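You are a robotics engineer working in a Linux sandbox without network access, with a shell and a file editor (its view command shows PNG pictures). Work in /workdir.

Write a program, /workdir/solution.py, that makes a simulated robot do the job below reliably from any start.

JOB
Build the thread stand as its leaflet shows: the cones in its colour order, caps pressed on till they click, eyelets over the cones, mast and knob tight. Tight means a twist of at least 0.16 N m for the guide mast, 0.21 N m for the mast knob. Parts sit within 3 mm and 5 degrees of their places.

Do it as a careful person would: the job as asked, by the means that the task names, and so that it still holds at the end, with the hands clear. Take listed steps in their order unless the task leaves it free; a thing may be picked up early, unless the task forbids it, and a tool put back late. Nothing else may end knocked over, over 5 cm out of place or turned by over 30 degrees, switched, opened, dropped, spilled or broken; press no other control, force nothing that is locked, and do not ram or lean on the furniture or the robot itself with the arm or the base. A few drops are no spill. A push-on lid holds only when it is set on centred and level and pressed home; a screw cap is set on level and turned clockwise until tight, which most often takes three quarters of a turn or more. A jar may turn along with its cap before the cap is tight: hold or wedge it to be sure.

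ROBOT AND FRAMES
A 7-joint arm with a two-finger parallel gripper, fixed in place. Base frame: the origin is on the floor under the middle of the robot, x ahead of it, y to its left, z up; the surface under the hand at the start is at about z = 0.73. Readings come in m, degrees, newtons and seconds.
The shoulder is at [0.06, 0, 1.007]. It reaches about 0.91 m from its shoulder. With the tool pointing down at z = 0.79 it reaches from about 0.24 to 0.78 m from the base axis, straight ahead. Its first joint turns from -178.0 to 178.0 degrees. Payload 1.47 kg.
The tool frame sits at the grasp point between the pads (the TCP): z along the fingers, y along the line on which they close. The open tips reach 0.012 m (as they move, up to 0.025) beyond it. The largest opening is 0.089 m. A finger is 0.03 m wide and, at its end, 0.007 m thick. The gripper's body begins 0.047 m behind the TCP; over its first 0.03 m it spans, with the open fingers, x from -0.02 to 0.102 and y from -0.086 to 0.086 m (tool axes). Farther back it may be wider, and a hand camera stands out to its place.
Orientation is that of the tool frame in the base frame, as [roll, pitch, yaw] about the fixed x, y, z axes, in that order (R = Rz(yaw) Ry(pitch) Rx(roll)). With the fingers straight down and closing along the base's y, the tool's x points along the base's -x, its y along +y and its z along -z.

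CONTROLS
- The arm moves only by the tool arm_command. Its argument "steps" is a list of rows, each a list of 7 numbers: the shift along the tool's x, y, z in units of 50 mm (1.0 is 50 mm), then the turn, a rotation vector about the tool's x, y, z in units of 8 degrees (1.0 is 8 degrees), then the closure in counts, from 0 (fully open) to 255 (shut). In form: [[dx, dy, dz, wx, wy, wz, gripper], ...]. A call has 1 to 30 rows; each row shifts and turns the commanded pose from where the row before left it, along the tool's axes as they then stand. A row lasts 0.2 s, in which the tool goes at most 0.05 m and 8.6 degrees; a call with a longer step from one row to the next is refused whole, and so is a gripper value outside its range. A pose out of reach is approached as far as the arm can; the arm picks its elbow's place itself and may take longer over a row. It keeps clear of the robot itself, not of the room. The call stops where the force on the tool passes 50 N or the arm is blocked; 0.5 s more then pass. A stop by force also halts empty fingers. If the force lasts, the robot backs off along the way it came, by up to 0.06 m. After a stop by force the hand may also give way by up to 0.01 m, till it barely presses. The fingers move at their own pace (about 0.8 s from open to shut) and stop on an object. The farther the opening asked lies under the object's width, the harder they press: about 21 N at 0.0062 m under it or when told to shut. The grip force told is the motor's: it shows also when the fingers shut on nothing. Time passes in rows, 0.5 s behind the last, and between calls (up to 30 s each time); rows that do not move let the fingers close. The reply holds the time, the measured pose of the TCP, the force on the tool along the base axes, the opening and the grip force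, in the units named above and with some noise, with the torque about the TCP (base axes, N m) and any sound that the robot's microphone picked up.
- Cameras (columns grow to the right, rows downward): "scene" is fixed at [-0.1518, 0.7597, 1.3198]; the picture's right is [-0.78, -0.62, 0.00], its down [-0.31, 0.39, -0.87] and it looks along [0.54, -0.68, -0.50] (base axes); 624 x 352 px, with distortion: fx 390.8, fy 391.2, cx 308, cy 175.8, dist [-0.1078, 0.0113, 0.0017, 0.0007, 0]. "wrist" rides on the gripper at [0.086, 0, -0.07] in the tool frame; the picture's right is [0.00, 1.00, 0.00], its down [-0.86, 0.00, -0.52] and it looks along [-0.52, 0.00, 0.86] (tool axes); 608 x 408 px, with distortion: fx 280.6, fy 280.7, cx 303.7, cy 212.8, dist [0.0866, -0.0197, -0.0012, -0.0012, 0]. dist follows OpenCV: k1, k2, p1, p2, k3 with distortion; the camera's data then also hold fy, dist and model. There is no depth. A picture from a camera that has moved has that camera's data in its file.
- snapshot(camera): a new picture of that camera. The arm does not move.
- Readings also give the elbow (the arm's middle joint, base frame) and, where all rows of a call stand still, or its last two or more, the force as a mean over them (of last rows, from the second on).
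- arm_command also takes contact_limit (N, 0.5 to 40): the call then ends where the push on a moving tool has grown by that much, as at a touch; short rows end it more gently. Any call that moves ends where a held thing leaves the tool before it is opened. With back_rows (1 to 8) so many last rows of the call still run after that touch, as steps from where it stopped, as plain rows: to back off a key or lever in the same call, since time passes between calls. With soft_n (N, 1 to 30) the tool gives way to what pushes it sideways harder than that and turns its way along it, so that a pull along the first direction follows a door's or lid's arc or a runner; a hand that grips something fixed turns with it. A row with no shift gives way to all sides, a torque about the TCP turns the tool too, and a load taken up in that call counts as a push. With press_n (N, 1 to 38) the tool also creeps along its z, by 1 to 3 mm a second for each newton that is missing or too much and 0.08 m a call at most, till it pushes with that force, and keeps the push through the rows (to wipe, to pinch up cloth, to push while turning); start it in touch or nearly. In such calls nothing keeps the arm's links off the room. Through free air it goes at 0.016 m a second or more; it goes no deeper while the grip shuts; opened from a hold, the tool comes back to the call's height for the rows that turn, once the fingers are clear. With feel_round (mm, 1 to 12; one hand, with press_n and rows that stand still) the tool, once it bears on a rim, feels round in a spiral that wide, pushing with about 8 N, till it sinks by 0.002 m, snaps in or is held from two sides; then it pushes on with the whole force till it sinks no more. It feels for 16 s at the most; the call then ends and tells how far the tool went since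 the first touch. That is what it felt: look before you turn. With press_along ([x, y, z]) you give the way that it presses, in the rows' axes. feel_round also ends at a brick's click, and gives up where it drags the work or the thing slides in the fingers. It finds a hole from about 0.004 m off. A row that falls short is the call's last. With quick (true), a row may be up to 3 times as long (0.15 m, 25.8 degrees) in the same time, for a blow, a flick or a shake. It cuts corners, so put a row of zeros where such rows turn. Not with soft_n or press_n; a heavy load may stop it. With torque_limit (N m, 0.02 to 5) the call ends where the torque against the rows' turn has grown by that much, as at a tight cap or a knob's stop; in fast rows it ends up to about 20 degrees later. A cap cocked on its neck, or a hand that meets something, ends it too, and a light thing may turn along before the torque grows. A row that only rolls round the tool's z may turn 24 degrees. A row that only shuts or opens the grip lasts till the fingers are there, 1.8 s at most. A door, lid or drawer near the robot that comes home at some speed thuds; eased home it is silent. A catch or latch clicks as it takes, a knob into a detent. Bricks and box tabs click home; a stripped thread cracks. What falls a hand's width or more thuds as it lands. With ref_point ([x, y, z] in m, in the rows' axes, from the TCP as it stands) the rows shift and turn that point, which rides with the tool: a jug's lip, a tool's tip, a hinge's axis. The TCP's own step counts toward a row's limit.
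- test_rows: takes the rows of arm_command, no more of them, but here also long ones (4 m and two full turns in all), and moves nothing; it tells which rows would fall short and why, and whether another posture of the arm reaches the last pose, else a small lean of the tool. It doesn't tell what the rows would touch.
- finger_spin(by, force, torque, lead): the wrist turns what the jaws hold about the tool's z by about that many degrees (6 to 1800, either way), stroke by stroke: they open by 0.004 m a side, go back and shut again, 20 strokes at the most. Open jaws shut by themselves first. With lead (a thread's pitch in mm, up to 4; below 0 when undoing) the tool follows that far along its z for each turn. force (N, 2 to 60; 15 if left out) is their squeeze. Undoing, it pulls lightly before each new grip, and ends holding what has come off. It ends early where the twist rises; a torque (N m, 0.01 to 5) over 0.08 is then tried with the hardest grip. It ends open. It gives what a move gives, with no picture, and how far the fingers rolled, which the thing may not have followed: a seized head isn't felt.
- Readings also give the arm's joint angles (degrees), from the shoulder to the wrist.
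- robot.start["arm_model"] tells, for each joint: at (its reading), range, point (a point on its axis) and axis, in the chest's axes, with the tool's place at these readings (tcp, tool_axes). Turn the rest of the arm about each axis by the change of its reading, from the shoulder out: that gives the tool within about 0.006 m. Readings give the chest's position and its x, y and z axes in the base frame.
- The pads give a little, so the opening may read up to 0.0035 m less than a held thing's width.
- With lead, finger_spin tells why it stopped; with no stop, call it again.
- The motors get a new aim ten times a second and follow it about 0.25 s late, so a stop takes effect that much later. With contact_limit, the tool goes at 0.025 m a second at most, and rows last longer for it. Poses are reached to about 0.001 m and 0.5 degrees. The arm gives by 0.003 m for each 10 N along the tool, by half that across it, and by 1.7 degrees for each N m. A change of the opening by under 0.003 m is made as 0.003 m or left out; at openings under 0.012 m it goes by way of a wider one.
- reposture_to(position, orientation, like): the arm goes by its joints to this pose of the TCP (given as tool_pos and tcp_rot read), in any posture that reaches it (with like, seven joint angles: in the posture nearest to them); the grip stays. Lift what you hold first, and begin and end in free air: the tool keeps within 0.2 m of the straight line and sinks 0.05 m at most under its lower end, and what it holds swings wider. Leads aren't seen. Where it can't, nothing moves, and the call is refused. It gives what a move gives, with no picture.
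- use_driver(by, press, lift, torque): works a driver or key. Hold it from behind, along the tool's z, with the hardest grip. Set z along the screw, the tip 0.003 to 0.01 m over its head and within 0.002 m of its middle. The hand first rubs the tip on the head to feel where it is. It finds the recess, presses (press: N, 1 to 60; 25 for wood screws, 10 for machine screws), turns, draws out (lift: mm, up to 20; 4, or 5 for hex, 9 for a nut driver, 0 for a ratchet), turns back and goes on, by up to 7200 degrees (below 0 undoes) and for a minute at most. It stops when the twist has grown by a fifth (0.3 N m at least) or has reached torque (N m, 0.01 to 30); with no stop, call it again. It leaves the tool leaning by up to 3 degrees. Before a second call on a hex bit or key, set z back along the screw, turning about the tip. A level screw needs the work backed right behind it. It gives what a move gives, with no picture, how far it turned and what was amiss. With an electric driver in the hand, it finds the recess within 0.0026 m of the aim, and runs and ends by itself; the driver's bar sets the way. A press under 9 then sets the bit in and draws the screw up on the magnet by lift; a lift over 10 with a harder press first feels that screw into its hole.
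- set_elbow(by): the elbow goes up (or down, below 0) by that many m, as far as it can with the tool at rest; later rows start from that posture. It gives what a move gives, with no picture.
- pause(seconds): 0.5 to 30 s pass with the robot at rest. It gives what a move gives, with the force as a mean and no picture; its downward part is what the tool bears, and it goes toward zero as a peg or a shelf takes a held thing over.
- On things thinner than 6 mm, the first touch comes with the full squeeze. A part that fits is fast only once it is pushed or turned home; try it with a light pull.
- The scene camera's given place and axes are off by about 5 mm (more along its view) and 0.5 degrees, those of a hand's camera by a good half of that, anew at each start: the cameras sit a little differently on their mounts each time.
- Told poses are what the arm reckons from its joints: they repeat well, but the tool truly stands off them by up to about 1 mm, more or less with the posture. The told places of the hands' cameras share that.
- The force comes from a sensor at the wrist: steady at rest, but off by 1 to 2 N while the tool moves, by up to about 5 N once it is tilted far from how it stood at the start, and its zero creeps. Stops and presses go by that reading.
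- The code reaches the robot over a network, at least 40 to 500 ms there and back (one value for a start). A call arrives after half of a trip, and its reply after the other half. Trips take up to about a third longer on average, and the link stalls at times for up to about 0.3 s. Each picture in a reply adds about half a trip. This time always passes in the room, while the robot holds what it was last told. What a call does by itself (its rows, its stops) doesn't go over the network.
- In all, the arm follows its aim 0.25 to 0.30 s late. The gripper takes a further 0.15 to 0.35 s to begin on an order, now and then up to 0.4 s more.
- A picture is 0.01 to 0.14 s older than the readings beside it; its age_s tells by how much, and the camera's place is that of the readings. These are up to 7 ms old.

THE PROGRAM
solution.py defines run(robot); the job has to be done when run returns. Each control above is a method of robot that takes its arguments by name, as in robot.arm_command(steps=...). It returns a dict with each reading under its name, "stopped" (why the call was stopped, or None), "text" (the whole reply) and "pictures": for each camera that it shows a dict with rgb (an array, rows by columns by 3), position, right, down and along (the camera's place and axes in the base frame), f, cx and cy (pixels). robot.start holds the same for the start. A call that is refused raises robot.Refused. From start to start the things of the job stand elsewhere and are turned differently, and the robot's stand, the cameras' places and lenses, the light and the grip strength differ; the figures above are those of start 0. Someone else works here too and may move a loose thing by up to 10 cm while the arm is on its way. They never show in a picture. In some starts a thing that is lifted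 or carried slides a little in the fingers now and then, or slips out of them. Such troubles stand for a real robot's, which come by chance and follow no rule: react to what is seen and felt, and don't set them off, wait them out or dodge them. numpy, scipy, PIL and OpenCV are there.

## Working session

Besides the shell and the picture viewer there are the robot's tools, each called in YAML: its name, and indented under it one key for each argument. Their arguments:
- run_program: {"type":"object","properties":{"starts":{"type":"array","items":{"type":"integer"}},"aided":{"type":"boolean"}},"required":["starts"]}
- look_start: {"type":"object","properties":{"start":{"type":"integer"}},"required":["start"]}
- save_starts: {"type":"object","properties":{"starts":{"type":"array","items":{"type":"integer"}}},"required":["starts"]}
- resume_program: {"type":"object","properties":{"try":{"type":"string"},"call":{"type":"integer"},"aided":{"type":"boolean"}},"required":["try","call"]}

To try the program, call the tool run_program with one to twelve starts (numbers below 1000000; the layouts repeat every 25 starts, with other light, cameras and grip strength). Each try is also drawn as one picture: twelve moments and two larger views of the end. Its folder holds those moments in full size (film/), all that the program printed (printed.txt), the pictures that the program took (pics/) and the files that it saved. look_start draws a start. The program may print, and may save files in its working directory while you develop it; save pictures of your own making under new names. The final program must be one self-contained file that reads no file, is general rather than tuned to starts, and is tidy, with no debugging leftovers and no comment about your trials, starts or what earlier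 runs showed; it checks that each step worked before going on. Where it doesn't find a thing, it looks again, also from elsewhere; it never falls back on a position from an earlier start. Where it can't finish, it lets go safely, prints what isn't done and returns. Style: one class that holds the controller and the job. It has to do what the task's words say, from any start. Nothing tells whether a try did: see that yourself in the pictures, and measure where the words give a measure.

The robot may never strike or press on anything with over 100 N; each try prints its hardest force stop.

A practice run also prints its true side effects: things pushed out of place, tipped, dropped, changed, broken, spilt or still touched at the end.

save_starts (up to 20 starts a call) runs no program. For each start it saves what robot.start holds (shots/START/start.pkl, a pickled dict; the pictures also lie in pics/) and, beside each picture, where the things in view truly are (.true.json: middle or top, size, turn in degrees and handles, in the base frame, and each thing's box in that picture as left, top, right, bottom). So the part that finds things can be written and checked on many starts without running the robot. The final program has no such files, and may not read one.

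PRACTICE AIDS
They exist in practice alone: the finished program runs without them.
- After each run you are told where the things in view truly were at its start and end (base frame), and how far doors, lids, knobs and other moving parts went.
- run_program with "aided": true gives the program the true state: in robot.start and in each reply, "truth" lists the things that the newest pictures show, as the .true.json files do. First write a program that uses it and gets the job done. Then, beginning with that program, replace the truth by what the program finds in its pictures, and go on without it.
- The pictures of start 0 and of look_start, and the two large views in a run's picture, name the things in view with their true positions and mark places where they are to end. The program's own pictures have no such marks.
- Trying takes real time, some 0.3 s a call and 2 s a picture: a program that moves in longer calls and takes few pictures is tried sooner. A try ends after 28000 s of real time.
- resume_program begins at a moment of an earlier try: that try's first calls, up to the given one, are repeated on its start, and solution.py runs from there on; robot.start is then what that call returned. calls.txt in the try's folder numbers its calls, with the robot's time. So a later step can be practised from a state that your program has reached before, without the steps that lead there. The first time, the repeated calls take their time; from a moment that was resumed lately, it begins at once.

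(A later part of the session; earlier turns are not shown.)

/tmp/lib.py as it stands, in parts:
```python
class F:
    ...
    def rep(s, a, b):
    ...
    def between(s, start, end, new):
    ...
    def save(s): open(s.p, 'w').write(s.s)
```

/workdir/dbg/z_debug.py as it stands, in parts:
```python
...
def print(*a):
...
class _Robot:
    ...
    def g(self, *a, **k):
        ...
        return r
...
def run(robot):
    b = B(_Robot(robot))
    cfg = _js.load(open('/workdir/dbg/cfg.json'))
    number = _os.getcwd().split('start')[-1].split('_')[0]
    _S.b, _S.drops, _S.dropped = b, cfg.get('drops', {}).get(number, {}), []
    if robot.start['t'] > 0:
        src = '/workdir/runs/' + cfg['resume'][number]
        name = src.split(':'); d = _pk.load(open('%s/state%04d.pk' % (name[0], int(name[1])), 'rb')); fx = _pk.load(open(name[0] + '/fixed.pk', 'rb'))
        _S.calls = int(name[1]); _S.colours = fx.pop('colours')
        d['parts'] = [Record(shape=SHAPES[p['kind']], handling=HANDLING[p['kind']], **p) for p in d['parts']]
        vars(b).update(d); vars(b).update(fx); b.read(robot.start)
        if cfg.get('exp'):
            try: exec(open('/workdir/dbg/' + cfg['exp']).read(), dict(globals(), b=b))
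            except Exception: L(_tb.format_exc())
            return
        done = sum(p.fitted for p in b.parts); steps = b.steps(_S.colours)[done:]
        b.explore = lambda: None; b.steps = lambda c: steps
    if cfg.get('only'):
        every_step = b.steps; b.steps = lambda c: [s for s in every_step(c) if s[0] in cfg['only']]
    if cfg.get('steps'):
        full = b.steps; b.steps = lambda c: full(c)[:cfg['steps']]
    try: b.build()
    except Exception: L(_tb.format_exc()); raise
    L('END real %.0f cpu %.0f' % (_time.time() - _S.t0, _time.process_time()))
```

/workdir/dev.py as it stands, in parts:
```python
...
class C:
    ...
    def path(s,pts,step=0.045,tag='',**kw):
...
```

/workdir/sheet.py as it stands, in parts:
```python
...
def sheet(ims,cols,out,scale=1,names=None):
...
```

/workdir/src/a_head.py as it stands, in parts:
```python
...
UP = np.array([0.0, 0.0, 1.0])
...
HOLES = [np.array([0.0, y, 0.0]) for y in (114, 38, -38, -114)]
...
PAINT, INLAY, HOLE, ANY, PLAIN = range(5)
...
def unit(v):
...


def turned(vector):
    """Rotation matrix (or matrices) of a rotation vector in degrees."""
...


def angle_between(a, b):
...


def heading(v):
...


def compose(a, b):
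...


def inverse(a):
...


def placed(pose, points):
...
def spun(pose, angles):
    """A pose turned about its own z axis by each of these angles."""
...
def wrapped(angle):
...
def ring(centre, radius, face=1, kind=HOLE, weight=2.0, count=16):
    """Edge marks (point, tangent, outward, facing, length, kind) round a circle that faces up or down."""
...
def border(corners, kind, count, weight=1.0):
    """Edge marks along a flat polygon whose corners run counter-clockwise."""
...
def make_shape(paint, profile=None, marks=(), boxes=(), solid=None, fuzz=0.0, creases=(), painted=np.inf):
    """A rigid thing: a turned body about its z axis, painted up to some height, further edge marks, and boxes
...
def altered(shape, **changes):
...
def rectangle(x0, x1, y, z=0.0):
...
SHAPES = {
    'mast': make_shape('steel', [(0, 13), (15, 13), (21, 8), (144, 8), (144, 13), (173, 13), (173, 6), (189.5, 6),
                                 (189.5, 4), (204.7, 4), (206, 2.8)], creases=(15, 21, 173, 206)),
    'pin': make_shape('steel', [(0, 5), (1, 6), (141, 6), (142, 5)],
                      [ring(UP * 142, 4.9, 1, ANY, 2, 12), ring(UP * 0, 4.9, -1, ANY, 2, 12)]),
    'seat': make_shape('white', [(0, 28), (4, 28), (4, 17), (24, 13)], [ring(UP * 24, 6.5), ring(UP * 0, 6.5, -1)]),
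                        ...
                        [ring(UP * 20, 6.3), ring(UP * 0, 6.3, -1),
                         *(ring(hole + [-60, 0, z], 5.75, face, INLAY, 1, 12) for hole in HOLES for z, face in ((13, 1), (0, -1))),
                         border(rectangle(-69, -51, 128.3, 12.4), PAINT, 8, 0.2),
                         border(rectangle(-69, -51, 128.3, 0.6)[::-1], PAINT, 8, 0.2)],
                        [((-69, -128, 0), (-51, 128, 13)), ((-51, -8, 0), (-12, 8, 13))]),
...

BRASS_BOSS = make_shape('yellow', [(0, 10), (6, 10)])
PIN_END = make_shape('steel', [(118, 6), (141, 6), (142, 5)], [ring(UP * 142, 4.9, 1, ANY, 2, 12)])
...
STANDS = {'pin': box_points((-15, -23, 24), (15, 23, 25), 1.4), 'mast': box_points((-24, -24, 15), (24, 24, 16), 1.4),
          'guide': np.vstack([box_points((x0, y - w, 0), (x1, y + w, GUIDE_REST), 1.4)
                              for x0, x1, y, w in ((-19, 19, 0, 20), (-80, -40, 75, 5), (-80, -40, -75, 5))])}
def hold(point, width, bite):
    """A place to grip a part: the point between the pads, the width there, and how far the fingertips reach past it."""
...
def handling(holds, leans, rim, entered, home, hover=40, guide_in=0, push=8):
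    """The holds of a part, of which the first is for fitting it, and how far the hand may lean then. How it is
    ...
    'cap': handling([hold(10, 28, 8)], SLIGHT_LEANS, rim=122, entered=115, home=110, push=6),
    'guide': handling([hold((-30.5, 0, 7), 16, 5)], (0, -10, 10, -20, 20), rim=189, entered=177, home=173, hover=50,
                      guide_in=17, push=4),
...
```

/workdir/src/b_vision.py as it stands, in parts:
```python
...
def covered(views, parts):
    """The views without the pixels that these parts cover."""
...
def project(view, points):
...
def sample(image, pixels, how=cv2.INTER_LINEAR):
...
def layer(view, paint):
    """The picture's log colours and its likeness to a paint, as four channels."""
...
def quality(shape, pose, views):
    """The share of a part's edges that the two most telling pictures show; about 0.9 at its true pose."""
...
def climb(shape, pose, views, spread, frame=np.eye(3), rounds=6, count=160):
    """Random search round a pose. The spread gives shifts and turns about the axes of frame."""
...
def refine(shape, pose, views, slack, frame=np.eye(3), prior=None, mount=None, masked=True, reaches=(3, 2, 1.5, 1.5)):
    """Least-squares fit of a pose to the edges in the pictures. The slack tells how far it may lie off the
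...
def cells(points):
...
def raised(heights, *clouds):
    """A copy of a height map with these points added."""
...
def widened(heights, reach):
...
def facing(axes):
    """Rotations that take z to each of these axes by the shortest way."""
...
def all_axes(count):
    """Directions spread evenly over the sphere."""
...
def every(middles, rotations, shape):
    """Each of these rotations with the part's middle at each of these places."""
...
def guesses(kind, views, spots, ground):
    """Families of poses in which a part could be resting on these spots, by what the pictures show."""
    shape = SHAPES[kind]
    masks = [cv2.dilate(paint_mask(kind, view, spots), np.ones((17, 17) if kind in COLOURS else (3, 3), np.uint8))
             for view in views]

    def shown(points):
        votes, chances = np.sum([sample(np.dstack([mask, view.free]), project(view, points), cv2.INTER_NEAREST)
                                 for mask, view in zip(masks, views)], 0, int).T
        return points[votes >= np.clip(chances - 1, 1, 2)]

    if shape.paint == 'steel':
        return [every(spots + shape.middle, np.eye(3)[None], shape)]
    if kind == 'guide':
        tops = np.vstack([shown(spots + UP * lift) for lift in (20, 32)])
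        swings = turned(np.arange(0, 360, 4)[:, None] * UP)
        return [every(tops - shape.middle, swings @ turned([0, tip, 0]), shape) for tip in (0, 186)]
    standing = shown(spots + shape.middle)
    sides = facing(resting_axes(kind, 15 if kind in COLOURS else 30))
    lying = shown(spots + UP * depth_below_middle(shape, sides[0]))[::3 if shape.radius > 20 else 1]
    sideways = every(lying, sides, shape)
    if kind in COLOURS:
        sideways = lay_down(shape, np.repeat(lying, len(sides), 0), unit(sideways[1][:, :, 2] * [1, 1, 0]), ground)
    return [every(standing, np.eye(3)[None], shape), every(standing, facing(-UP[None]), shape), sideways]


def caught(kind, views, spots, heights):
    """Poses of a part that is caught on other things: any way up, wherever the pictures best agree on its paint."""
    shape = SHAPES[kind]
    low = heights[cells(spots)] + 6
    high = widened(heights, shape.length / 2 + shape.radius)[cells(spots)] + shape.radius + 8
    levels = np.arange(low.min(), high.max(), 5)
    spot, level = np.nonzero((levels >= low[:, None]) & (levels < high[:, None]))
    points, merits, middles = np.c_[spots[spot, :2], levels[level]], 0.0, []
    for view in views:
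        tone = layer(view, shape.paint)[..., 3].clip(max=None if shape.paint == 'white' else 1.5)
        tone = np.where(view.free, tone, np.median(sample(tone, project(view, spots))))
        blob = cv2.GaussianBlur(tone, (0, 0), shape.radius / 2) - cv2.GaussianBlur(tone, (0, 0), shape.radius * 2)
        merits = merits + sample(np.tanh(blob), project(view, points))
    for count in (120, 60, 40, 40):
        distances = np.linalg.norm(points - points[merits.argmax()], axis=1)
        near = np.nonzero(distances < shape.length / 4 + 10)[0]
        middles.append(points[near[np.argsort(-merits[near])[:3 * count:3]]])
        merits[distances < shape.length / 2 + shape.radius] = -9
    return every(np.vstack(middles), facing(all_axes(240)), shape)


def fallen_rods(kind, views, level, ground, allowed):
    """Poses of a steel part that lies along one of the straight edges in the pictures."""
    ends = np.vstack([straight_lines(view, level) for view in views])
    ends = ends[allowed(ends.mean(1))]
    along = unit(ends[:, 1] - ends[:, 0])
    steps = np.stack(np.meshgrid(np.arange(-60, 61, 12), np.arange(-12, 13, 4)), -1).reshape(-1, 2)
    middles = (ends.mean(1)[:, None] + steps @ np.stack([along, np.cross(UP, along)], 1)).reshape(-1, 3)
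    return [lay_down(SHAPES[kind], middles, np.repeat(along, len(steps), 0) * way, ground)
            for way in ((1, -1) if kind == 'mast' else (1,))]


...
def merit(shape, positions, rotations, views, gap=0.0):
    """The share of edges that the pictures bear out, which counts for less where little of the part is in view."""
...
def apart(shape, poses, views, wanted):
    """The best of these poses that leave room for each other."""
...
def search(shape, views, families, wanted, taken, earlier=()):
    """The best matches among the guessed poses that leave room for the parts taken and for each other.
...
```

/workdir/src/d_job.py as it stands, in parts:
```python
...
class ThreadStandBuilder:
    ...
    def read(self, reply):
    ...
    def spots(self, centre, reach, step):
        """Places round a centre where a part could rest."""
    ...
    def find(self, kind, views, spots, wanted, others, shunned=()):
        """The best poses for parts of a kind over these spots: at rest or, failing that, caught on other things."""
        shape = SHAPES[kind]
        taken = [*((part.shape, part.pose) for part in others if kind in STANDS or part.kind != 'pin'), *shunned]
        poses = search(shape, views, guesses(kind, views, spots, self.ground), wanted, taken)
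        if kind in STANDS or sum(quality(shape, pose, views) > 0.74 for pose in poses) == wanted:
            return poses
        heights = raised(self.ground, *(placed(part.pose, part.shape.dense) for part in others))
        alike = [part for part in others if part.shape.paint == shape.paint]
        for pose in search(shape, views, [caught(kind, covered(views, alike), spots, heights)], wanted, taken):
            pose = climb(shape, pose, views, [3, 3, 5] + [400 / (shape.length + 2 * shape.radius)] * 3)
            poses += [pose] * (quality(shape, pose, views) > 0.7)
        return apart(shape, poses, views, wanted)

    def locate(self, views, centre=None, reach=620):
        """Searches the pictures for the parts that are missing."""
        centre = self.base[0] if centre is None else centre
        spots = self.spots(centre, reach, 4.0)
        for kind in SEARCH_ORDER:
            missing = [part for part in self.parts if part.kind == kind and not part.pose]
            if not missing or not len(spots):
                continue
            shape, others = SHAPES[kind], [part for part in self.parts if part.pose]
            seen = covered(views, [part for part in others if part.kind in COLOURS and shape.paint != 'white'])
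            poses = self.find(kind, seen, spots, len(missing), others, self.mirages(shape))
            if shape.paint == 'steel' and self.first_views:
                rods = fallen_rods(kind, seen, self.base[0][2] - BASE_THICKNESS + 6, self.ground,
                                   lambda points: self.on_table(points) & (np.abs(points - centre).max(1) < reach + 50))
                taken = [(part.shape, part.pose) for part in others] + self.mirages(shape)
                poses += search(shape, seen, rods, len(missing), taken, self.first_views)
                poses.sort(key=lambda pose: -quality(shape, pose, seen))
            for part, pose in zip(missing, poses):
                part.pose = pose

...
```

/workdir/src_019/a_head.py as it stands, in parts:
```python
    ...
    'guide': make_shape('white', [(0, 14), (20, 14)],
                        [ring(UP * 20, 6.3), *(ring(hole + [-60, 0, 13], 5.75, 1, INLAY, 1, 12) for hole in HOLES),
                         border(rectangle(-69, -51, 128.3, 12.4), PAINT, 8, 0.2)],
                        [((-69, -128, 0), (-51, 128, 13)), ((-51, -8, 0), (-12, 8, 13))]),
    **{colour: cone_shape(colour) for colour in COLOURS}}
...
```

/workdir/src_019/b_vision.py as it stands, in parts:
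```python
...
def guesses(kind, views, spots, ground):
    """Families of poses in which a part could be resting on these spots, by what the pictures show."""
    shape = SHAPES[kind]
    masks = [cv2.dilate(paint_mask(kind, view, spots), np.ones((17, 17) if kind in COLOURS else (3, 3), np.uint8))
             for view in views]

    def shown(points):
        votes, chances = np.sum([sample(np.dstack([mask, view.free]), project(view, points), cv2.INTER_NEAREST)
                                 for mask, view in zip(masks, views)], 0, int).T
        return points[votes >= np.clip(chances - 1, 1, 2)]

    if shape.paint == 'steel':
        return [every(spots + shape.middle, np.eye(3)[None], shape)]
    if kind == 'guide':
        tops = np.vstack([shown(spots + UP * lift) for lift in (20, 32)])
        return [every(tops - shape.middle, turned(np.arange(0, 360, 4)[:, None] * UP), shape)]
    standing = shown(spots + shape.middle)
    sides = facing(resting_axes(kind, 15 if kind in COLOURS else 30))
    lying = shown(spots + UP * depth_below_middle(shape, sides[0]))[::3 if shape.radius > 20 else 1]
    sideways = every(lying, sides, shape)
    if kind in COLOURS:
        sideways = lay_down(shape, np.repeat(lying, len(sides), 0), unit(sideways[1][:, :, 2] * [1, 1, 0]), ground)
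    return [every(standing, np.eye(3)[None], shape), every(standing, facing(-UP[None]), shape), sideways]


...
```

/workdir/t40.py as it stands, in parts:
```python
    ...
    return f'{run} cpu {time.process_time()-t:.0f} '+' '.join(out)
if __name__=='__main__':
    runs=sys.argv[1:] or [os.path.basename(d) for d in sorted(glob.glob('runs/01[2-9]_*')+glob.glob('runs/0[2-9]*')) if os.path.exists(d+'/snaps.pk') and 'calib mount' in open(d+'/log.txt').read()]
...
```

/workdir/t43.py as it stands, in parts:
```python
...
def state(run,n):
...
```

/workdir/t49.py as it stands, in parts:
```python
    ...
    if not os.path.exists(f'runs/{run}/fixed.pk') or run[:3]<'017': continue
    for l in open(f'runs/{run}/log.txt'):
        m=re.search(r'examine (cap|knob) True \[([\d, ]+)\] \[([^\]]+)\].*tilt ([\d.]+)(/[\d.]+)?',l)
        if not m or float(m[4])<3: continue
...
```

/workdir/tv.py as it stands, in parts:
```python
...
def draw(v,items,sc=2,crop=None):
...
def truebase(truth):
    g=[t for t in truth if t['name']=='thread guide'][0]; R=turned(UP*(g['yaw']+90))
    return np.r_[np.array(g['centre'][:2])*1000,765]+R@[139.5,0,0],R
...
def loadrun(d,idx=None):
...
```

```bash
cd /workdir
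cat > t52.py <<'EOF'
# first recover views after each guide drop
from tv import *
import re
def drops(prefix):
    for run in sorted(glob.glob(f'runs/{prefix}_start*'),key=lambda r:int(r.split('start')[1])):
        L=open(run+'/log.txt').read().split('\n')
        for i,l in enumerate(L):
            if 'guide slipped' in l:
                j=next((k for k in range(i,len(L)) if 'RECOVER guide' in L[k]),None)
                if j is None: continue
                idx=[int(m[1]) for m in (re.search(r'snap (\d+) \[',x) for x in L[j:j+30]) if m][:3]
                yield run[5:],idx,np.array(re.search(r'\[([^\]]+)\]',L[j])[1].split(),float)
if __name__=='__main__':
    ims=[]
    for run,idx,c in drops(sys.argv[1]):
        v=loadrun(run,[idx[1]])[0]; t=[t for t in v.truth if t['name']=='thread guide']
        print(run,idx,t and (placed(inverse(v.base),np.array(t[0]['centre'])*1000).round(),t[0]['tilt'],round(wrapped(t[0]['yaw']+90-heading(v.base[1][:,0])))))
        im=draw(v,[],1)[60:350,110:500].copy(); cv2.putText(im,run[9:]+' %d'%idx[1],(5,20),0,0.6,(255,255,0),2); ims.append(im)
    sheet(ims,4,'v/a.png')
EOF
python t52.py 020
```

```text
020_start0 [19, 20, 21] (array([-12.,   2.,   9.]), 0, 0)
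020_start1 [19, 20, 21] (array([-55.,   5.,   2.]), 27, 6)
020_start2 [19, 20, 21] (array([-66.,   2.,   4.]), 11, -3)
020_start2 [32, 33, 34] (array([-6., -9.,  9.]), 0, 1)
020_start2 [42, 43, 44] (array([ -73., -117.,   -6.]), 16, -47)
020_start3 [19, 20, 21] (array([-95., -19.,  -4.]), 5, 29)
020_start3 [28, 29, 30] (array([-80.,  -2.,  -4.]), 0, 16)
020_start3 [36, 37, 38] (array([ -51., -103.,    5.]), 22, 24)
020_start4 [19, 20, 21] (array([-106.,   -0.,   -4.]), 0, 0)
020_start4 [26, 27, 28] (array([-114.,   -4.,    3.]), 21, 0)
020_start5 [19, 20, 21] (array([-101.,   -1.,   -9.]), 159, 0)
020_start6 [19, 20, 21] (array([-51.,   1.,   2.]), 180, 0)
020_start6 [29, 30, 31] (array([-76., -29.,  -1.]), 176, -18)
020_start6 [83, 84, 85] (array([-127.,  -26.,   -4.]), 175, -78)
020_start7 [19, 20, 21] (array([-10.,  -1.,   9.]), 0, 0)
020_start8 [19, 20, 21] (array([-47.,   5.,   4.]), 32, -1)
020_start9 [19, 20, 21] (array([-102.,    5.,   -9.]), 158, 1)
020_start10 [21, 22, 23] (array([-48.,   1.,   4.]), 31, -1)
020_start11 [19, 20, 21] (array([-7.,  2.,  9.]), 0, 0)
```

View /workdir/v/a.png

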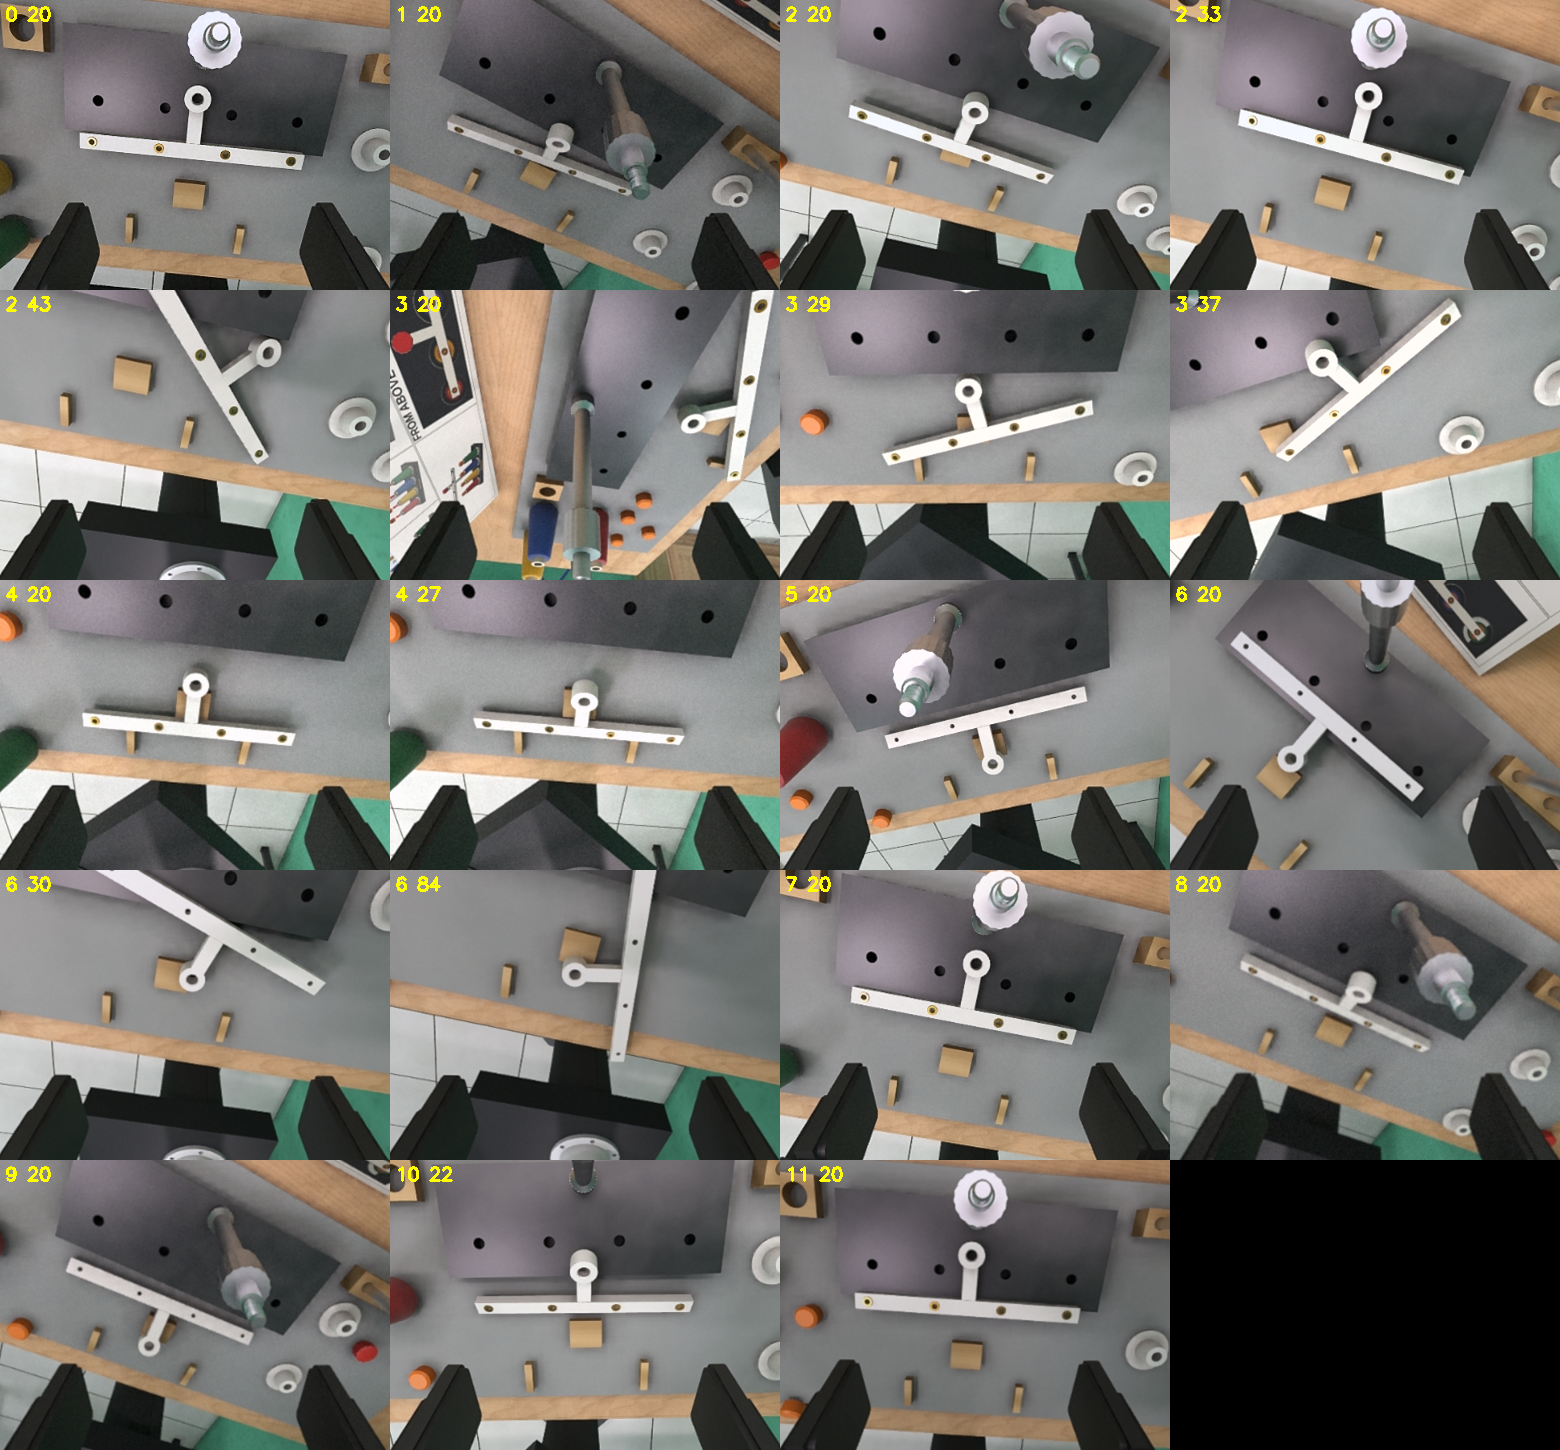

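```bash
cd /workdir; python - <<'EOF'
import glob,re,collections,os
tot=collections.Counter(); sl=collections.Counter(); runs=0; slippy=0
for r in sorted(glob.glob('runs/01[2-9]_start*')):
    if not os.path.exists(r+'/log.txt'): continue
    L=open(r+'/log.txt').read().split('\n')
    if any('DROP' in l for l in L): continue
    n=0; took=0
    for i,l in enumerate(L):
        m=re.search(r'took (\w+)',l)
        if m: tot[m[1]]+=1; t0=float(l.split()[0]); took+=1
        m=re.search(r'the (\w+) slipped',l)
        if m:
            sl[m[1]]+=1; n+=1
            prev=[x for x in L[max(0,i-3):i] if ' . ' in x][-1:]
            print(r[5:],m[1],'%.0f s after grip'%(float(l.split()[0])-t0),re.sub(' +',' ',prev[0])[:110] if prev else '')
    runs+=took>10; slippy+=n>0
print(runs,slippy,sum(tot.values()),dict(sl))
EOF
```

```text
013_start0 seat 2 s after grip  391 c201 . 10r [ 379.3 -161.9 867.5] F [ 0.3 0.2 -0.3] Tz -0.02 o0.0 stopped in row 4: the held thing left th
017_start0 seat 5 s after grip  399 c199 . 13r [ 483.3 -142.3 899.5] F [-0.2 0.3 -0.7] Tz -0.01 o0.0 stopped in row 6: the held thing left th
017_start8 seat 5 s after grip  370 c214 . 12r [622.3 -39.5 915.4] F [ 0.3 -0.3 0.4] Tz -0.01 o0.0 stopped in row 7: the held thing left the 
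019_start27 red 2 s after grip  503 c251 . 4r [477.8 436. 865.4] F [-0.1 0.7 -0.1] Tz -0.02 o30.7 stopped in row 4: the held thing left the t
019_start27 cap 5 s after grip  724 c363 . 10r [546.1 264.8 953.2] F [0.2 0.1 0.2] Tz -0.02 o0.0 heard: thud stopped in row 10: the held thin
019_start27 cap 6 s after grip  934 c477 . 11r [531.5 250.6 935.9] F [-0.1 0.1 -0.3] Tz -0.02 o0.0 stopped in row 9: the held thing left the 
019_start27 knob 6 s after grip 1460 c780 . 14r [ 512.8 -107.4 817.2] F [ 0.5 0.4 -0.5] Tz 0.07 o0.0 stopped in row 14: the held thing left th
019_start39 yellow 3 s after grip  527 c275 . 1r [559.3 420.3 894.4] F [ 0.2 0. -0.5] Tz 0.0 o0.0 stopped in row 1: the held thing left the tool
019_start39 blue 3 s after grip  616 c319 . 12r [559.9 320.2 883.2] F [0.3 0.1 0.2] Tz -0.01 o0.0 stopped in row 1: the held thing left the to
019_start39 guide 2 s after grip  904 c499 . 1r [354.8 49.2 813.5] F [-0.2 0.7 -0.4] Tz -0.01 o0.0 stopped in row 1: the held thing left the to
27 5 560 {'seat': 3, 'red': 1, 'cap': 2, 'knob': 1, 'yellow': 1, 'blue': 1, 'guide': 1}
```

```bash
cd /workdir; python - <<'EOF'
import sys; sys.path.insert(0,'/workdir/dbg')
from lib import F
f=F('src/a_head.py')
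f.rep('''                         *(ring(hole + [-60, 0, z], 5.75, face, INLAY, 1, 12) for hole in HOLES for z, face in ((13, 1), (0, -1))),
''','''                         *(ring(hole + [-60, 0, 13], 5.75, 1, INLAY, 1, 12) for hole in HOLES),
                         *(ring(hole + [-60, 0, 1], 3, -1, HOLE, 2, 8) for hole in HOLES),
''')
f.rep("border(rectangle(-69, -51, 128.3, 0.6)[::-1], PAINT, 8, 0.2)","border(rectangle(-69, -51, 128.3, 1)[::-1], PAINT, 8, 0.2)")
f.rep("""BRASS_BOSS = ""","""GUIDE_SPINE = np.array([*((-60, y, 7) for y in range(-120, 121, 12)), *((x, 0, 7) for x in range(-46, -9, 6)),
                        *((10 * np.cos(t), 10 * np.sin(t), 7) for t in np.arange(6) * np.pi / 3)])
BRASS_BOSS = """)
f.rep("'guide': handling([hold((-30.5, 0, 7), 16, 5)], ","'guide': handling([hold((-30.5, 0, 7), 16, 5), hold(10, 28, 8)], ")
f.save()
f=F('src/b_vision.py')
f.rep('''        swings = turned(np.arange(0, 360, 4)[:, None] * UP)
        return [every(tops - shape.middle, swings @ turned([0, tip, 0]), shape) for tip in (0, 186)]''',
'''        return [every(tops - shape.middle, turned(np.arange(0, 360, 4)[:, None] * UP), shape)]''')
f.between('def caught(kind, views, spots, heights):','def fallen_rods(','''def paint_votes(paint, size, views, spots):
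    """A function that tells how well the pictures agree on a patch of paint of about this size at any points."""
    blobs = []
    for view in views:
        tone = layer(view, paint)[..., 3].clip(max=None if paint == 'white' else 1.5)
        tone = np.where(view.free, tone, np.median(sample(tone, project(view, spots))))
        blobs.append(np.tanh(cv2.GaussianBlur(tone, (0, 0), size / 2) - cv2.GaussianBlur(tone, (0, 0), size * 2)))
    return lambda points: sum(sample(blob, project(view, points)) for blob, view in zip(blobs, views))


def room_above(spots, heights, reach, rise):
    """Points over these spots, up to a rise above the things that are within reach of them."""
    low, high = heights[cells(spots)] + 6, widened(heights, reach)[cells(spots)] + rise
    levels = np.arange(low.min(), high.max(), 5)
    spot, level = np.nonzero((levels >= low[:, None]) & (levels < high[:, None]))
    return np.c_[spots[spot, :2], levels[level]]


def caught(kind, views, spots, heights):
    """Poses of a part that is caught on other things: any way up, wherever the pictures best agree on its paint."""
    shape, middles = SHAPES[kind], []
    points = room_above(spots, heights, shape.length / 2 + shape.radius, shape.radius + 8)
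    merits = paint_votes(shape.paint, shape.radius, views, spots)(points)
    for count in (120, 60, 40, 40):
        distances = np.linalg.norm(points - points[merits.argmax()], axis=1)
        near = np.nonzero(distances < shape.length / 4 + 10)[0]
        middles.append(points[near[np.argsort(-merits[near])[:3 * count:3]]])
        merits[distances < shape.length / 2 + shape.radius] = -9
    return every(np.vstack(middles), facing(all_axes(240)), shape)


def fallen_guides(views, spots, heights):
    """Poses of the guide any way up, from white places that could be two points of its bar and its hub."""
    shape, random, votes = SHAPES['guide'], np.random.default_rng(0), paint_votes('white', 6, views, spots)
    points = room_above(spots, heights, 70, 70)
    triples, poses = random.choice(points[np.argsort(-votes(points))[:2500]], (200000, 3)), []
    for jitter in (3, 2, 1, 0.5, 0):
        first, second, hubs = triples.transpose(1, 0, 2)
        along = unit(second - first)
        arms = hubs - first - along * np.sum((hubs - first) * along, 1, keepdims=True)
        usable = (np.abs(np.linalg.norm(arms, axis=1) - 60) < 9) & (np.linalg.norm(second - first, axis=1) > 60)
        if not usable.any():
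            return []
        rotations = np.stack([unit(arms), along, np.cross(unit(arms), along)], -1)[usable]
        positions = (hubs - arms)[usable] - rotations @ [-60, 0, 7]
        merits = votes(positions[:, None] + GUIDE_SPINE @ rotations.transpose(0, 2, 1)).sum(1)
        best = np.argsort(-merits)[:30]
        corners = positions[best, None] + np.array([(-60, -110, 7), (-60, 110, 7), (0, 0, 7)]) @ rotations[best].transpose(0, 2, 1)
        triples = np.tile(corners, (100, 1, 1)) + random.normal(size=(100 * len(best), 3, 3)) * jitter
    pose = positions[best[0]], rotations[best[0]]
    for start in (pose, compose(pose, (UP * 14, np.diag([1, -1, -1])))):
        for _ in range(2):
            start = climb(shape, start, views, [2, 2, 3, 1, 4, 1], start[1])
        poses.append(refine(shape, start, views, [3] * 6))
    return poses


''')
f.save()
f=F('src/d_job.py')
f.between("        if kind in STANDS or sum(quality(shape, pose, views) > 0.74","    def locate(self","""        if shape.paint == 'steel' or sum(quality(shape, pose, views) > (0.9 if kind == 'guide' else 0.74) for pose in poses) == wanted:
            return poses
        heights = raised(self.ground, *(placed(part.pose, part.shape.dense) for part in others))
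        unlike = covered(views, [part for part in others if part.shape.paint == shape.paint])
        if kind == 'guide':
            tilted = fallen_guides(unlike, spots, heights)
        else:
            spread = [3, 3, 5] + [400 / (shape.length + 2 * shape.radius)] * 3
            tilted = [climb(shape, pose, views, spread) for pose in search(shape, views, [caught(kind, unlike, spots, heights)], wanted, taken)]
        return apart(shape, poses + [pose for pose in tilted if quality(shape, pose, views) > 0.7], views, wanted)

""")
f.save()
EOF
cat > t53.py <<'EOF'
# offline guide search on the first views after each drop
from t43 import *
from t52 import drops
ims=[]
for run,idx,c in drops(sys.argv[1]):
    b=state(run,idx[0]); V=loadrun(run,idx); g=[p for p in b.parts if p.kind=='guide'][0]; g.pose=None; t0=time.process_time()
    others=[p for p in b.parts if p.pose]; heights=raised(b.ground,*(placed(p.pose,p.shape.dense) for p in others))
    P=fallen_guides(covered(V,[p for p in others if p.shape.paint=='white']),b.spots(c,230,4.0),heights)
    t=[t for t in V[1].truth if t['name']=='thread guide']
    f=apart(g.shape,P,V,1)[0]
    print(run[4:],idx[0],'q',[round(quality(g.shape,p,V),2) for p in P],'tilt %.0f'%angle_between(UP,f[1][:,2]),t and (t[0]['tilt'],(placed(f,[-27.5,0,10])-np.array(t[0]['centre'])*1000).round(1)),'cpu %.1f'%(time.process_time()-t0),flush=True)
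    ims.append(draw(V[1],[(g.shape,f)],2)[120:700,220:1000])
sheet([cv2.resize(i,None,fx=.6,fy=.6,interpolation=cv2.INTER_AREA) for i in ims],4,'v/a.png')
EOF
python t53.py 020
```

```text
start0 19 q [0.97, 0.95] tilt 176 (0, array([ 1.2,  0.8, -2.1])) cpu 1.4
start1 19 q [0.98, 0.83] tilt 27 (27, array([0.6, 0.2, 0.5])) cpu 1.3
start2 19 q [0.98, 0.91] tilt 11 (11, array([0.3, 1.3, 0.5])) cpu 1.4
start2 32 q [0.97, 0.94] tilt 1 (0, array([-0.3,  0.7,  0.7])) cpu 1.4
start2 42 q [0.86, 0.93] tilt 15 (16, array([0.2, 1.1, 0.5])) cpu 1.4
start3 19 q [0.87, 0.58] tilt 171 (5, array([-0.2,  0.9, -1.5])) cpu 1.3
start3 28 q [0.95, 0.94] tilt 1 (0, array([-0.1, -0.2,  0.4])) cpu 1.3
start3 36 q [0.98, 0.93] tilt 22 (22, array([-0.3,  0.1,  0.6])) cpu 1.3
start4 19 q [0.97, 0.94] tilt 1 (0, array([0.1, 0.8, 0.4])) cpu 1.2
start4 26 q [0.96, 0.93] tilt 21 (21, array([0. , 0.6, 0.1])) cpu 1.2
start5 19 q [0.69, 0.97] tilt 160 (159, array([-0.5,  1.5,  1.2])) cpu 1.4
start6 19 q [0.79, 0.79] tilt 85 (180, array([ 29.1, -94. , -11.7])) cpu 1.2
start6 29 q [0.97, 0.64] tilt 175 (176, array([-0.8, -0.9,  2.4])) cpu 1.4
start6 83 q [0.61, 0.96] tilt 175 (175, array([-1.6, -1. ,  1.6])) cpu 1.4
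start7 19 q [0.94, 0.97] tilt 1 (0, array([-0.9,  0.3,  0.4])) cpu 1.4
start8 19 q [0.87, 0.97] tilt 32 (32, array([ 0.2, -0.7,  0.8])) cpu 1.4
start9 19 q [0.97, 0.69] tilt 159 (158, array([0.5, 0.3, 1.8])) cpu 1.4
start10 21 q [0.59, 0.89] tilt 144 (31, array([ 2.1,  1.8, -1. ])) cpu 1.4
start11 19 q [0.98, 0.97] tilt 176 (0, array([-0.1,  0.6, -1.8])) cpu 1.4
```

```bash
cd /workdir; cat > t54.py <<'EOF'
from t43 import *
from t52 import drops
ims=[]
for run,idx,c in drops(sys.argv[1]):
    if run[4:]+':%d'%idx[0] not in sys.argv[2:]: continue
    b=state(run,idx[0]); V=loadrun(run,idx); g=[p for p in b.parts if p.kind=='guide'][0]; g.pose=None
    others=[p for p in b.parts if p.pose]; heights=raised(b.ground,*(placed(p.pose,p.shape.dense) for p in others))
    P=fallen_guides(covered(V,[p for p in others if p.shape.paint=='white']),b.spots(c,230,4.0),heights)
    ims+=[cv2.resize(draw(v,[(g.shape,f) for f in P[:1]],2),None,fx=.5,fy=.5,interpolation=cv2.INTER_AREA) for v in V]
sheet(ims,3,'v/a.png')
EOF
python t54.py 020 start6:19 start10:21 start3:19
```

```text
(no output)
```

View /workdir/v/a.png

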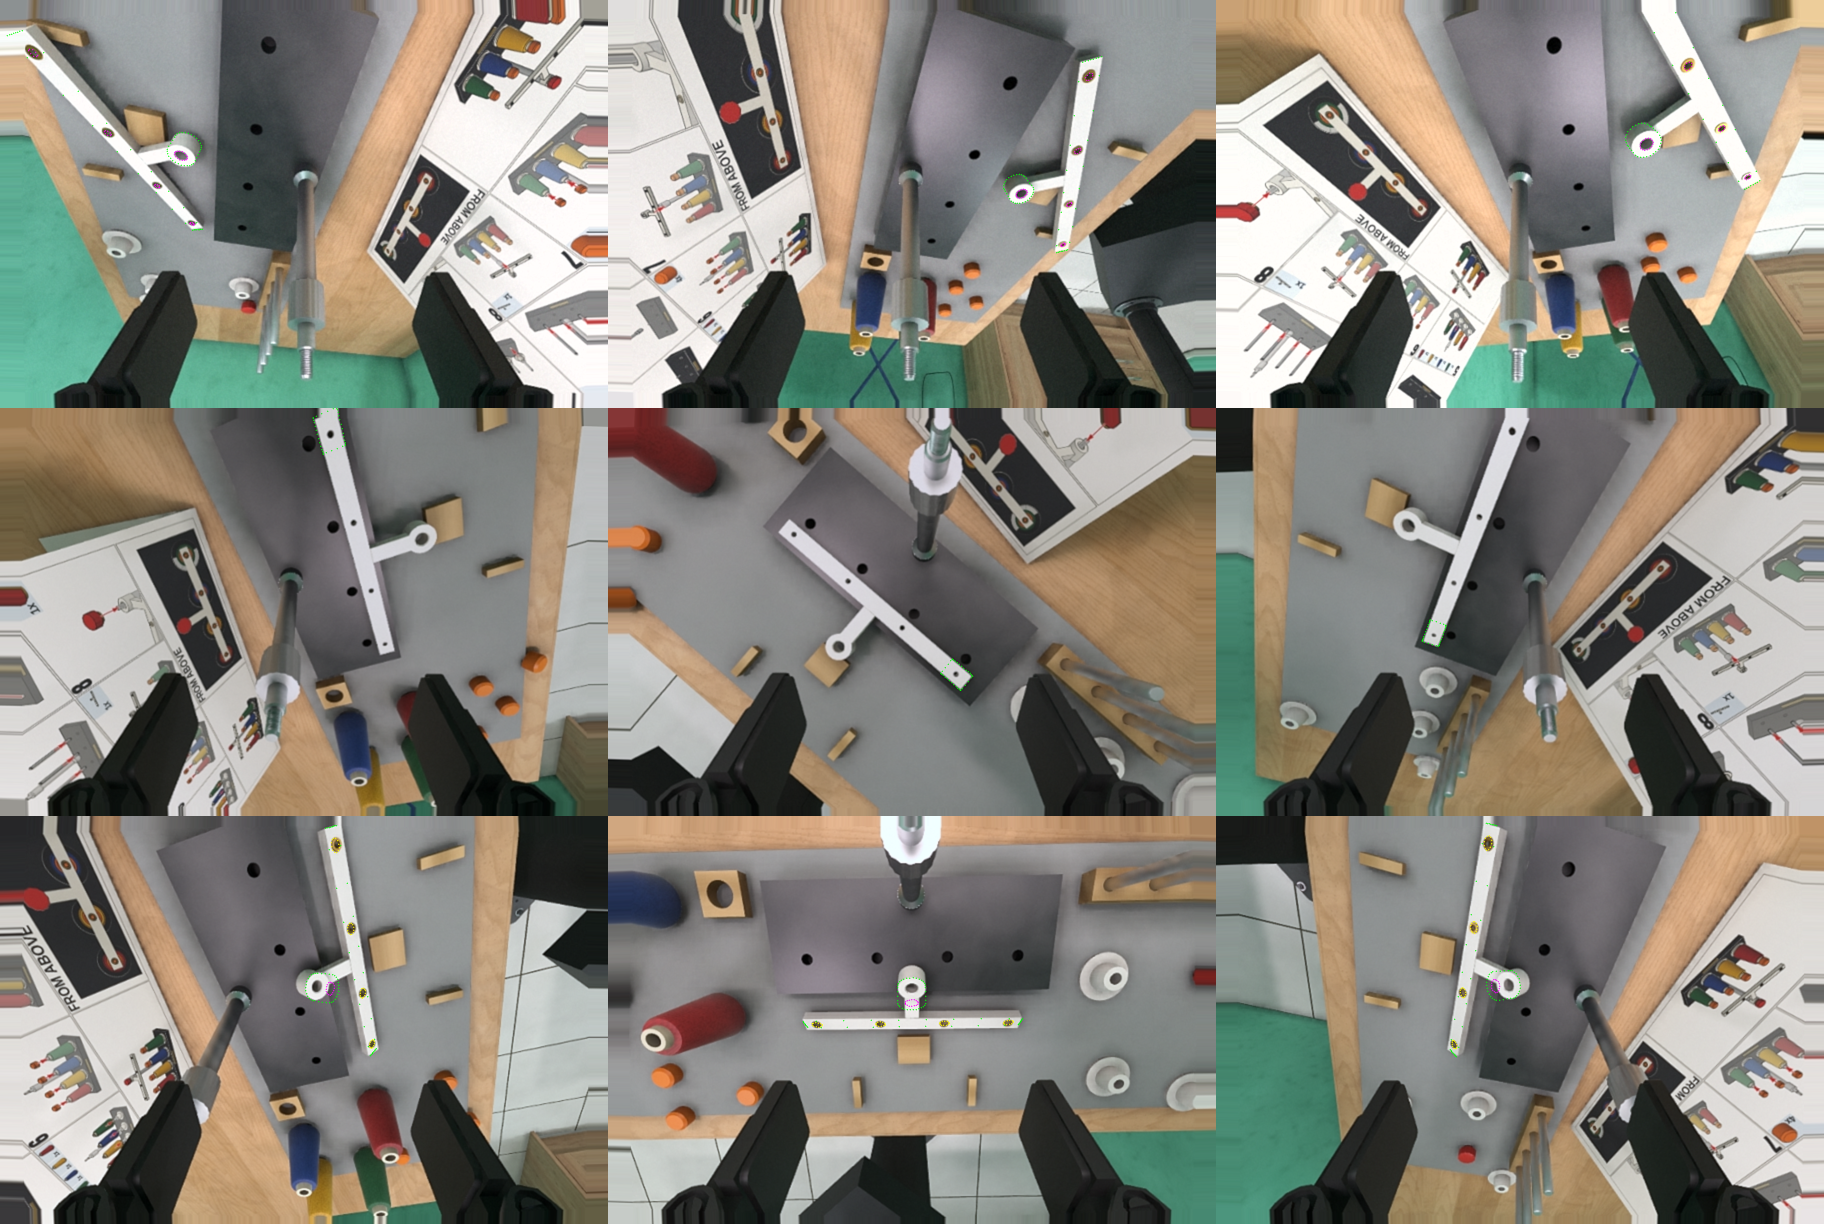

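```bash
cd /workdir; python - <<'EOF'
import sys; sys.path.insert(0,'/workdir/dbg')
from lib import F
f=F('src/a_head.py')
f.rep("""BRASS_BOSS = ""","""BRASS_EYELETS = make_shape('yellow', marks=[ring(hole + [-60, 0, 13], 5.75, 1, PAINT, 1, 12) for hole in HOLES])
BRASS_BOSS = """)
f.between("GUIDE_SPINE = ","BRASS_EYELETS = ","""GUIDE_BAR = np.array([-60.0, 0.0, 7.0])
GUIDE_SPINE = np.array([*((0, y, 0) for y in range(-120, 121, 12)), *((x, 0, 0) for x in range(14, 51, 6)),
                        *((60 + 10 * np.cos(t), 10 * np.sin(t), 0) for t in np.arange(6) * np.pi / 3)])
""")
f.save()
f=F('src/b_vision.py')
f.between('def fallen_guides(views, spots, heights):','def fallen_rods(','''def fallen_guide(views, spots, heights):
    """The guide's pose any way up. Its bar joins two white places, and its arm points to a third."""
    shape, random = altered(SHAPES['guide'], middle=GUIDE_BAR), np.random.default_rng(0)
    votes, points = paint_votes('white', 6, views, spots), room_above(spots, heights, 70, 70)
    triples = random.choice(points[np.argsort(-votes(points))[:4000]], (20000, 3))
    for jitter in (10, 6, 4, 2, 1, 0.5, 0):
        first, second, third = triples.transpose(1, 0, 2)
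        middles, along = (first + second) / 2, unit(second - first + 1e-6)
        up = unit(np.cross(third - middles + 1e-6, along))
        rotations = np.stack([np.cross(along, up), along, up], -1)
        best = np.argsort(-votes(middles[:, None] + GUIDE_SPINE @ rotations.transpose(0, 2, 1)).sum(1))[:40]
        middles, rotations = middles[best], rotations[best]
        corners = middles[:, None] + np.array([(0, -110, 0), (0, 110, 0), (60, 0, 0)]) @ rotations.transpose(0, 2, 1)
        triples = corners + random.normal(size=(150, 40, 3, 3)) * random.random((150, 40, 1, 1)) * jitter * [[1], [1], [8]]
        triples = triples.reshape(-1, 3, 3)
    poses = []
    for rotation in (rotations[0], rotations[0] * [1, -1, -1]):
        pose = climb(shape, (middles[0] - rotation @ GUIDE_BAR, rotation), views, [2, 3, 3, 1, 12, 1], rotation, count=300)
        poses.append(refine(shape, climb(shape, pose, views, [1, 1, 2, 0.5, 3, 0.5], pose[1]), views, [3] * 6))
    return max(poses, key=lambda pose: sum(merit(part, *spun(pose, [0.0]), views)[0] for part in (shape, BRASS_EYELETS)))


''')
f.rep("* jitter * [[1], [1], [8]]","* np.outer([1, 1, 8], jitter)")
f.save()
f=F('src/d_job.py')
f.rep("tilted = fallen_guides(unlike, spots, heights)","tilted = [fallen_guide(unlike, spots, heights)]")
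f.save()
EOF
sed -i 's/P=fallen_guides(\(.*\))$/P=[fallen_guide(\1)]/' t53.py t54.py; sed -i "s/'tilt %.0f'%/merit(BRASS_EYELETS,*spun(f,[0.0]),V).round(2),'tilt %.0f'%/" t53.py; python t53.py 020
```

```text
start0 19 q [0.95] [nan] tilt 176 (0, array([ 1.2,  0.8, -2.1])) cpu 2.0
start1 19 q [0.98] [0.12] tilt 27 (27, array([0.6, 0.2, 0.5])) cpu 1.8
start2 19 q [0.91] [nan] tilt 164 (11, array([ 1.5,  1.1, -1.4])) cpu 1.9
start2 32 q [0.94] [nan] tilt 175 (0, array([ 0.4,  0.6, -1.1])) cpu 1.9
start2 42 q [0.93] [0.19] tilt 15 (16, array([0.2, 1.1, 0.5])) cpu 1.8
start3 19 q [0.92] [0.14] tilt 5 (5, array([-0.2, -0. ,  0.8])) cpu 1.9
start3 28 q [0.94] [0.08] tilt 1 (0, array([-0.1, -0.2,  0.4])) cpu 1.9
start3 36 q [0.98] [0.11] tilt 22 (22, array([-0.3,  0.1,  0.6])) cpu 1.7
start4 19 q [0.97] [0.22] tilt 1 (0, array([0.1, 0.8, 0.3])) cpu 1.7
start4 26 q [0.57] [-0.04] tilt 80 (21, array([-19.3, -18.7, -40.5])) cpu 1.9
start5 19 q [0.97] [nan] tilt 160 (159, array([-0.5,  1.5,  1.1])) cpu 1.9
start6 19 q [0.62] [nan] tilt 94 (180, array([ 30.4, -47.1,  21.1])) cpu 1.5
start6 29 q [0.97] [nan] tilt 175 (176, array([-0.8, -0.9,  2.3])) cpu 1.8
start6 83 q [0.69] [-0.1] tilt 5 (175, array([-2.3, -1.7,  4.3])) cpu 1.9
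start7 19 q [0.97] [0.15] tilt 1 (0, array([-0.9,  0.3,  0.4])) cpu 1.8
start8 19 q [0.87] [nan] tilt 143 (32, array([ 2. , -0.4, -1.5])) cpu 1.9
start9 19 q [0.97] [nan] tilt 159 (158, array([0.5, 0.3, 1.7])) cpu 1.9
start10 21 q [0.98] [0.17] tilt 31 (31, array([0.5, 0.7, 0.9])) cpu 1.9
start11 19 q [0.97] [0.09] tilt 0 (0, array([-0.6,  0.2, -0.1])) cpu 1.9/workdir/src/b_vision.py:489: RuntimeWarning: invalid value encountered in divide
  return support / (total + 6 * shape.radius + shape.length)
```

```bash
cd /workdir; cat > t54.py <<'EOF'
from t43 import *
from t52 import drops
ims=[]
for run,idx,c in drops(sys.argv[1]):
    if run[4:]+':%d'%idx[0] not in sys.argv[2:]: continue
    b=state(run,idx[0]); V=loadrun(run,idx); g=[p for p in b.parts if p.kind=='guide'][0]; g.pose=None
    others=[p for p in b.parts if p.pose]; heights=raised(b.ground,*(placed(p.pose,p.shape.dense) for p in others))
    W=covered(V,[p for p in others if p.shape.paint=='white']); spots=b.spots(c,230,4.0)
    f=fallen_guide(W,spots,heights)
    votes,points=paint_votes('white',6,W,spots),room_above(spots,heights,70,70); top=points[np.argsort(-votes(points))[:4000]]
    for v in V:
        im=draw(v,[],1).copy()
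        for u in project(v,top): cv2.circle(im,tuple(u.astype(int).tolist()),0,(255,0,0),-1)
        for u in project(v,placed(f,GUIDE_SPINE+GUIDE_BAR)): cv2.circle(im,tuple(u.astype(int).tolist()),2,(0,255,0),-1)
        ims.append(im)
sheet(ims,3,'v/a.png')
EOF
python t54.py 020 start6:19 start4:26 2>&1 | grep -v -i warn
```

```text
  return support / (total + 6 * shape.radius + shape.length)
```

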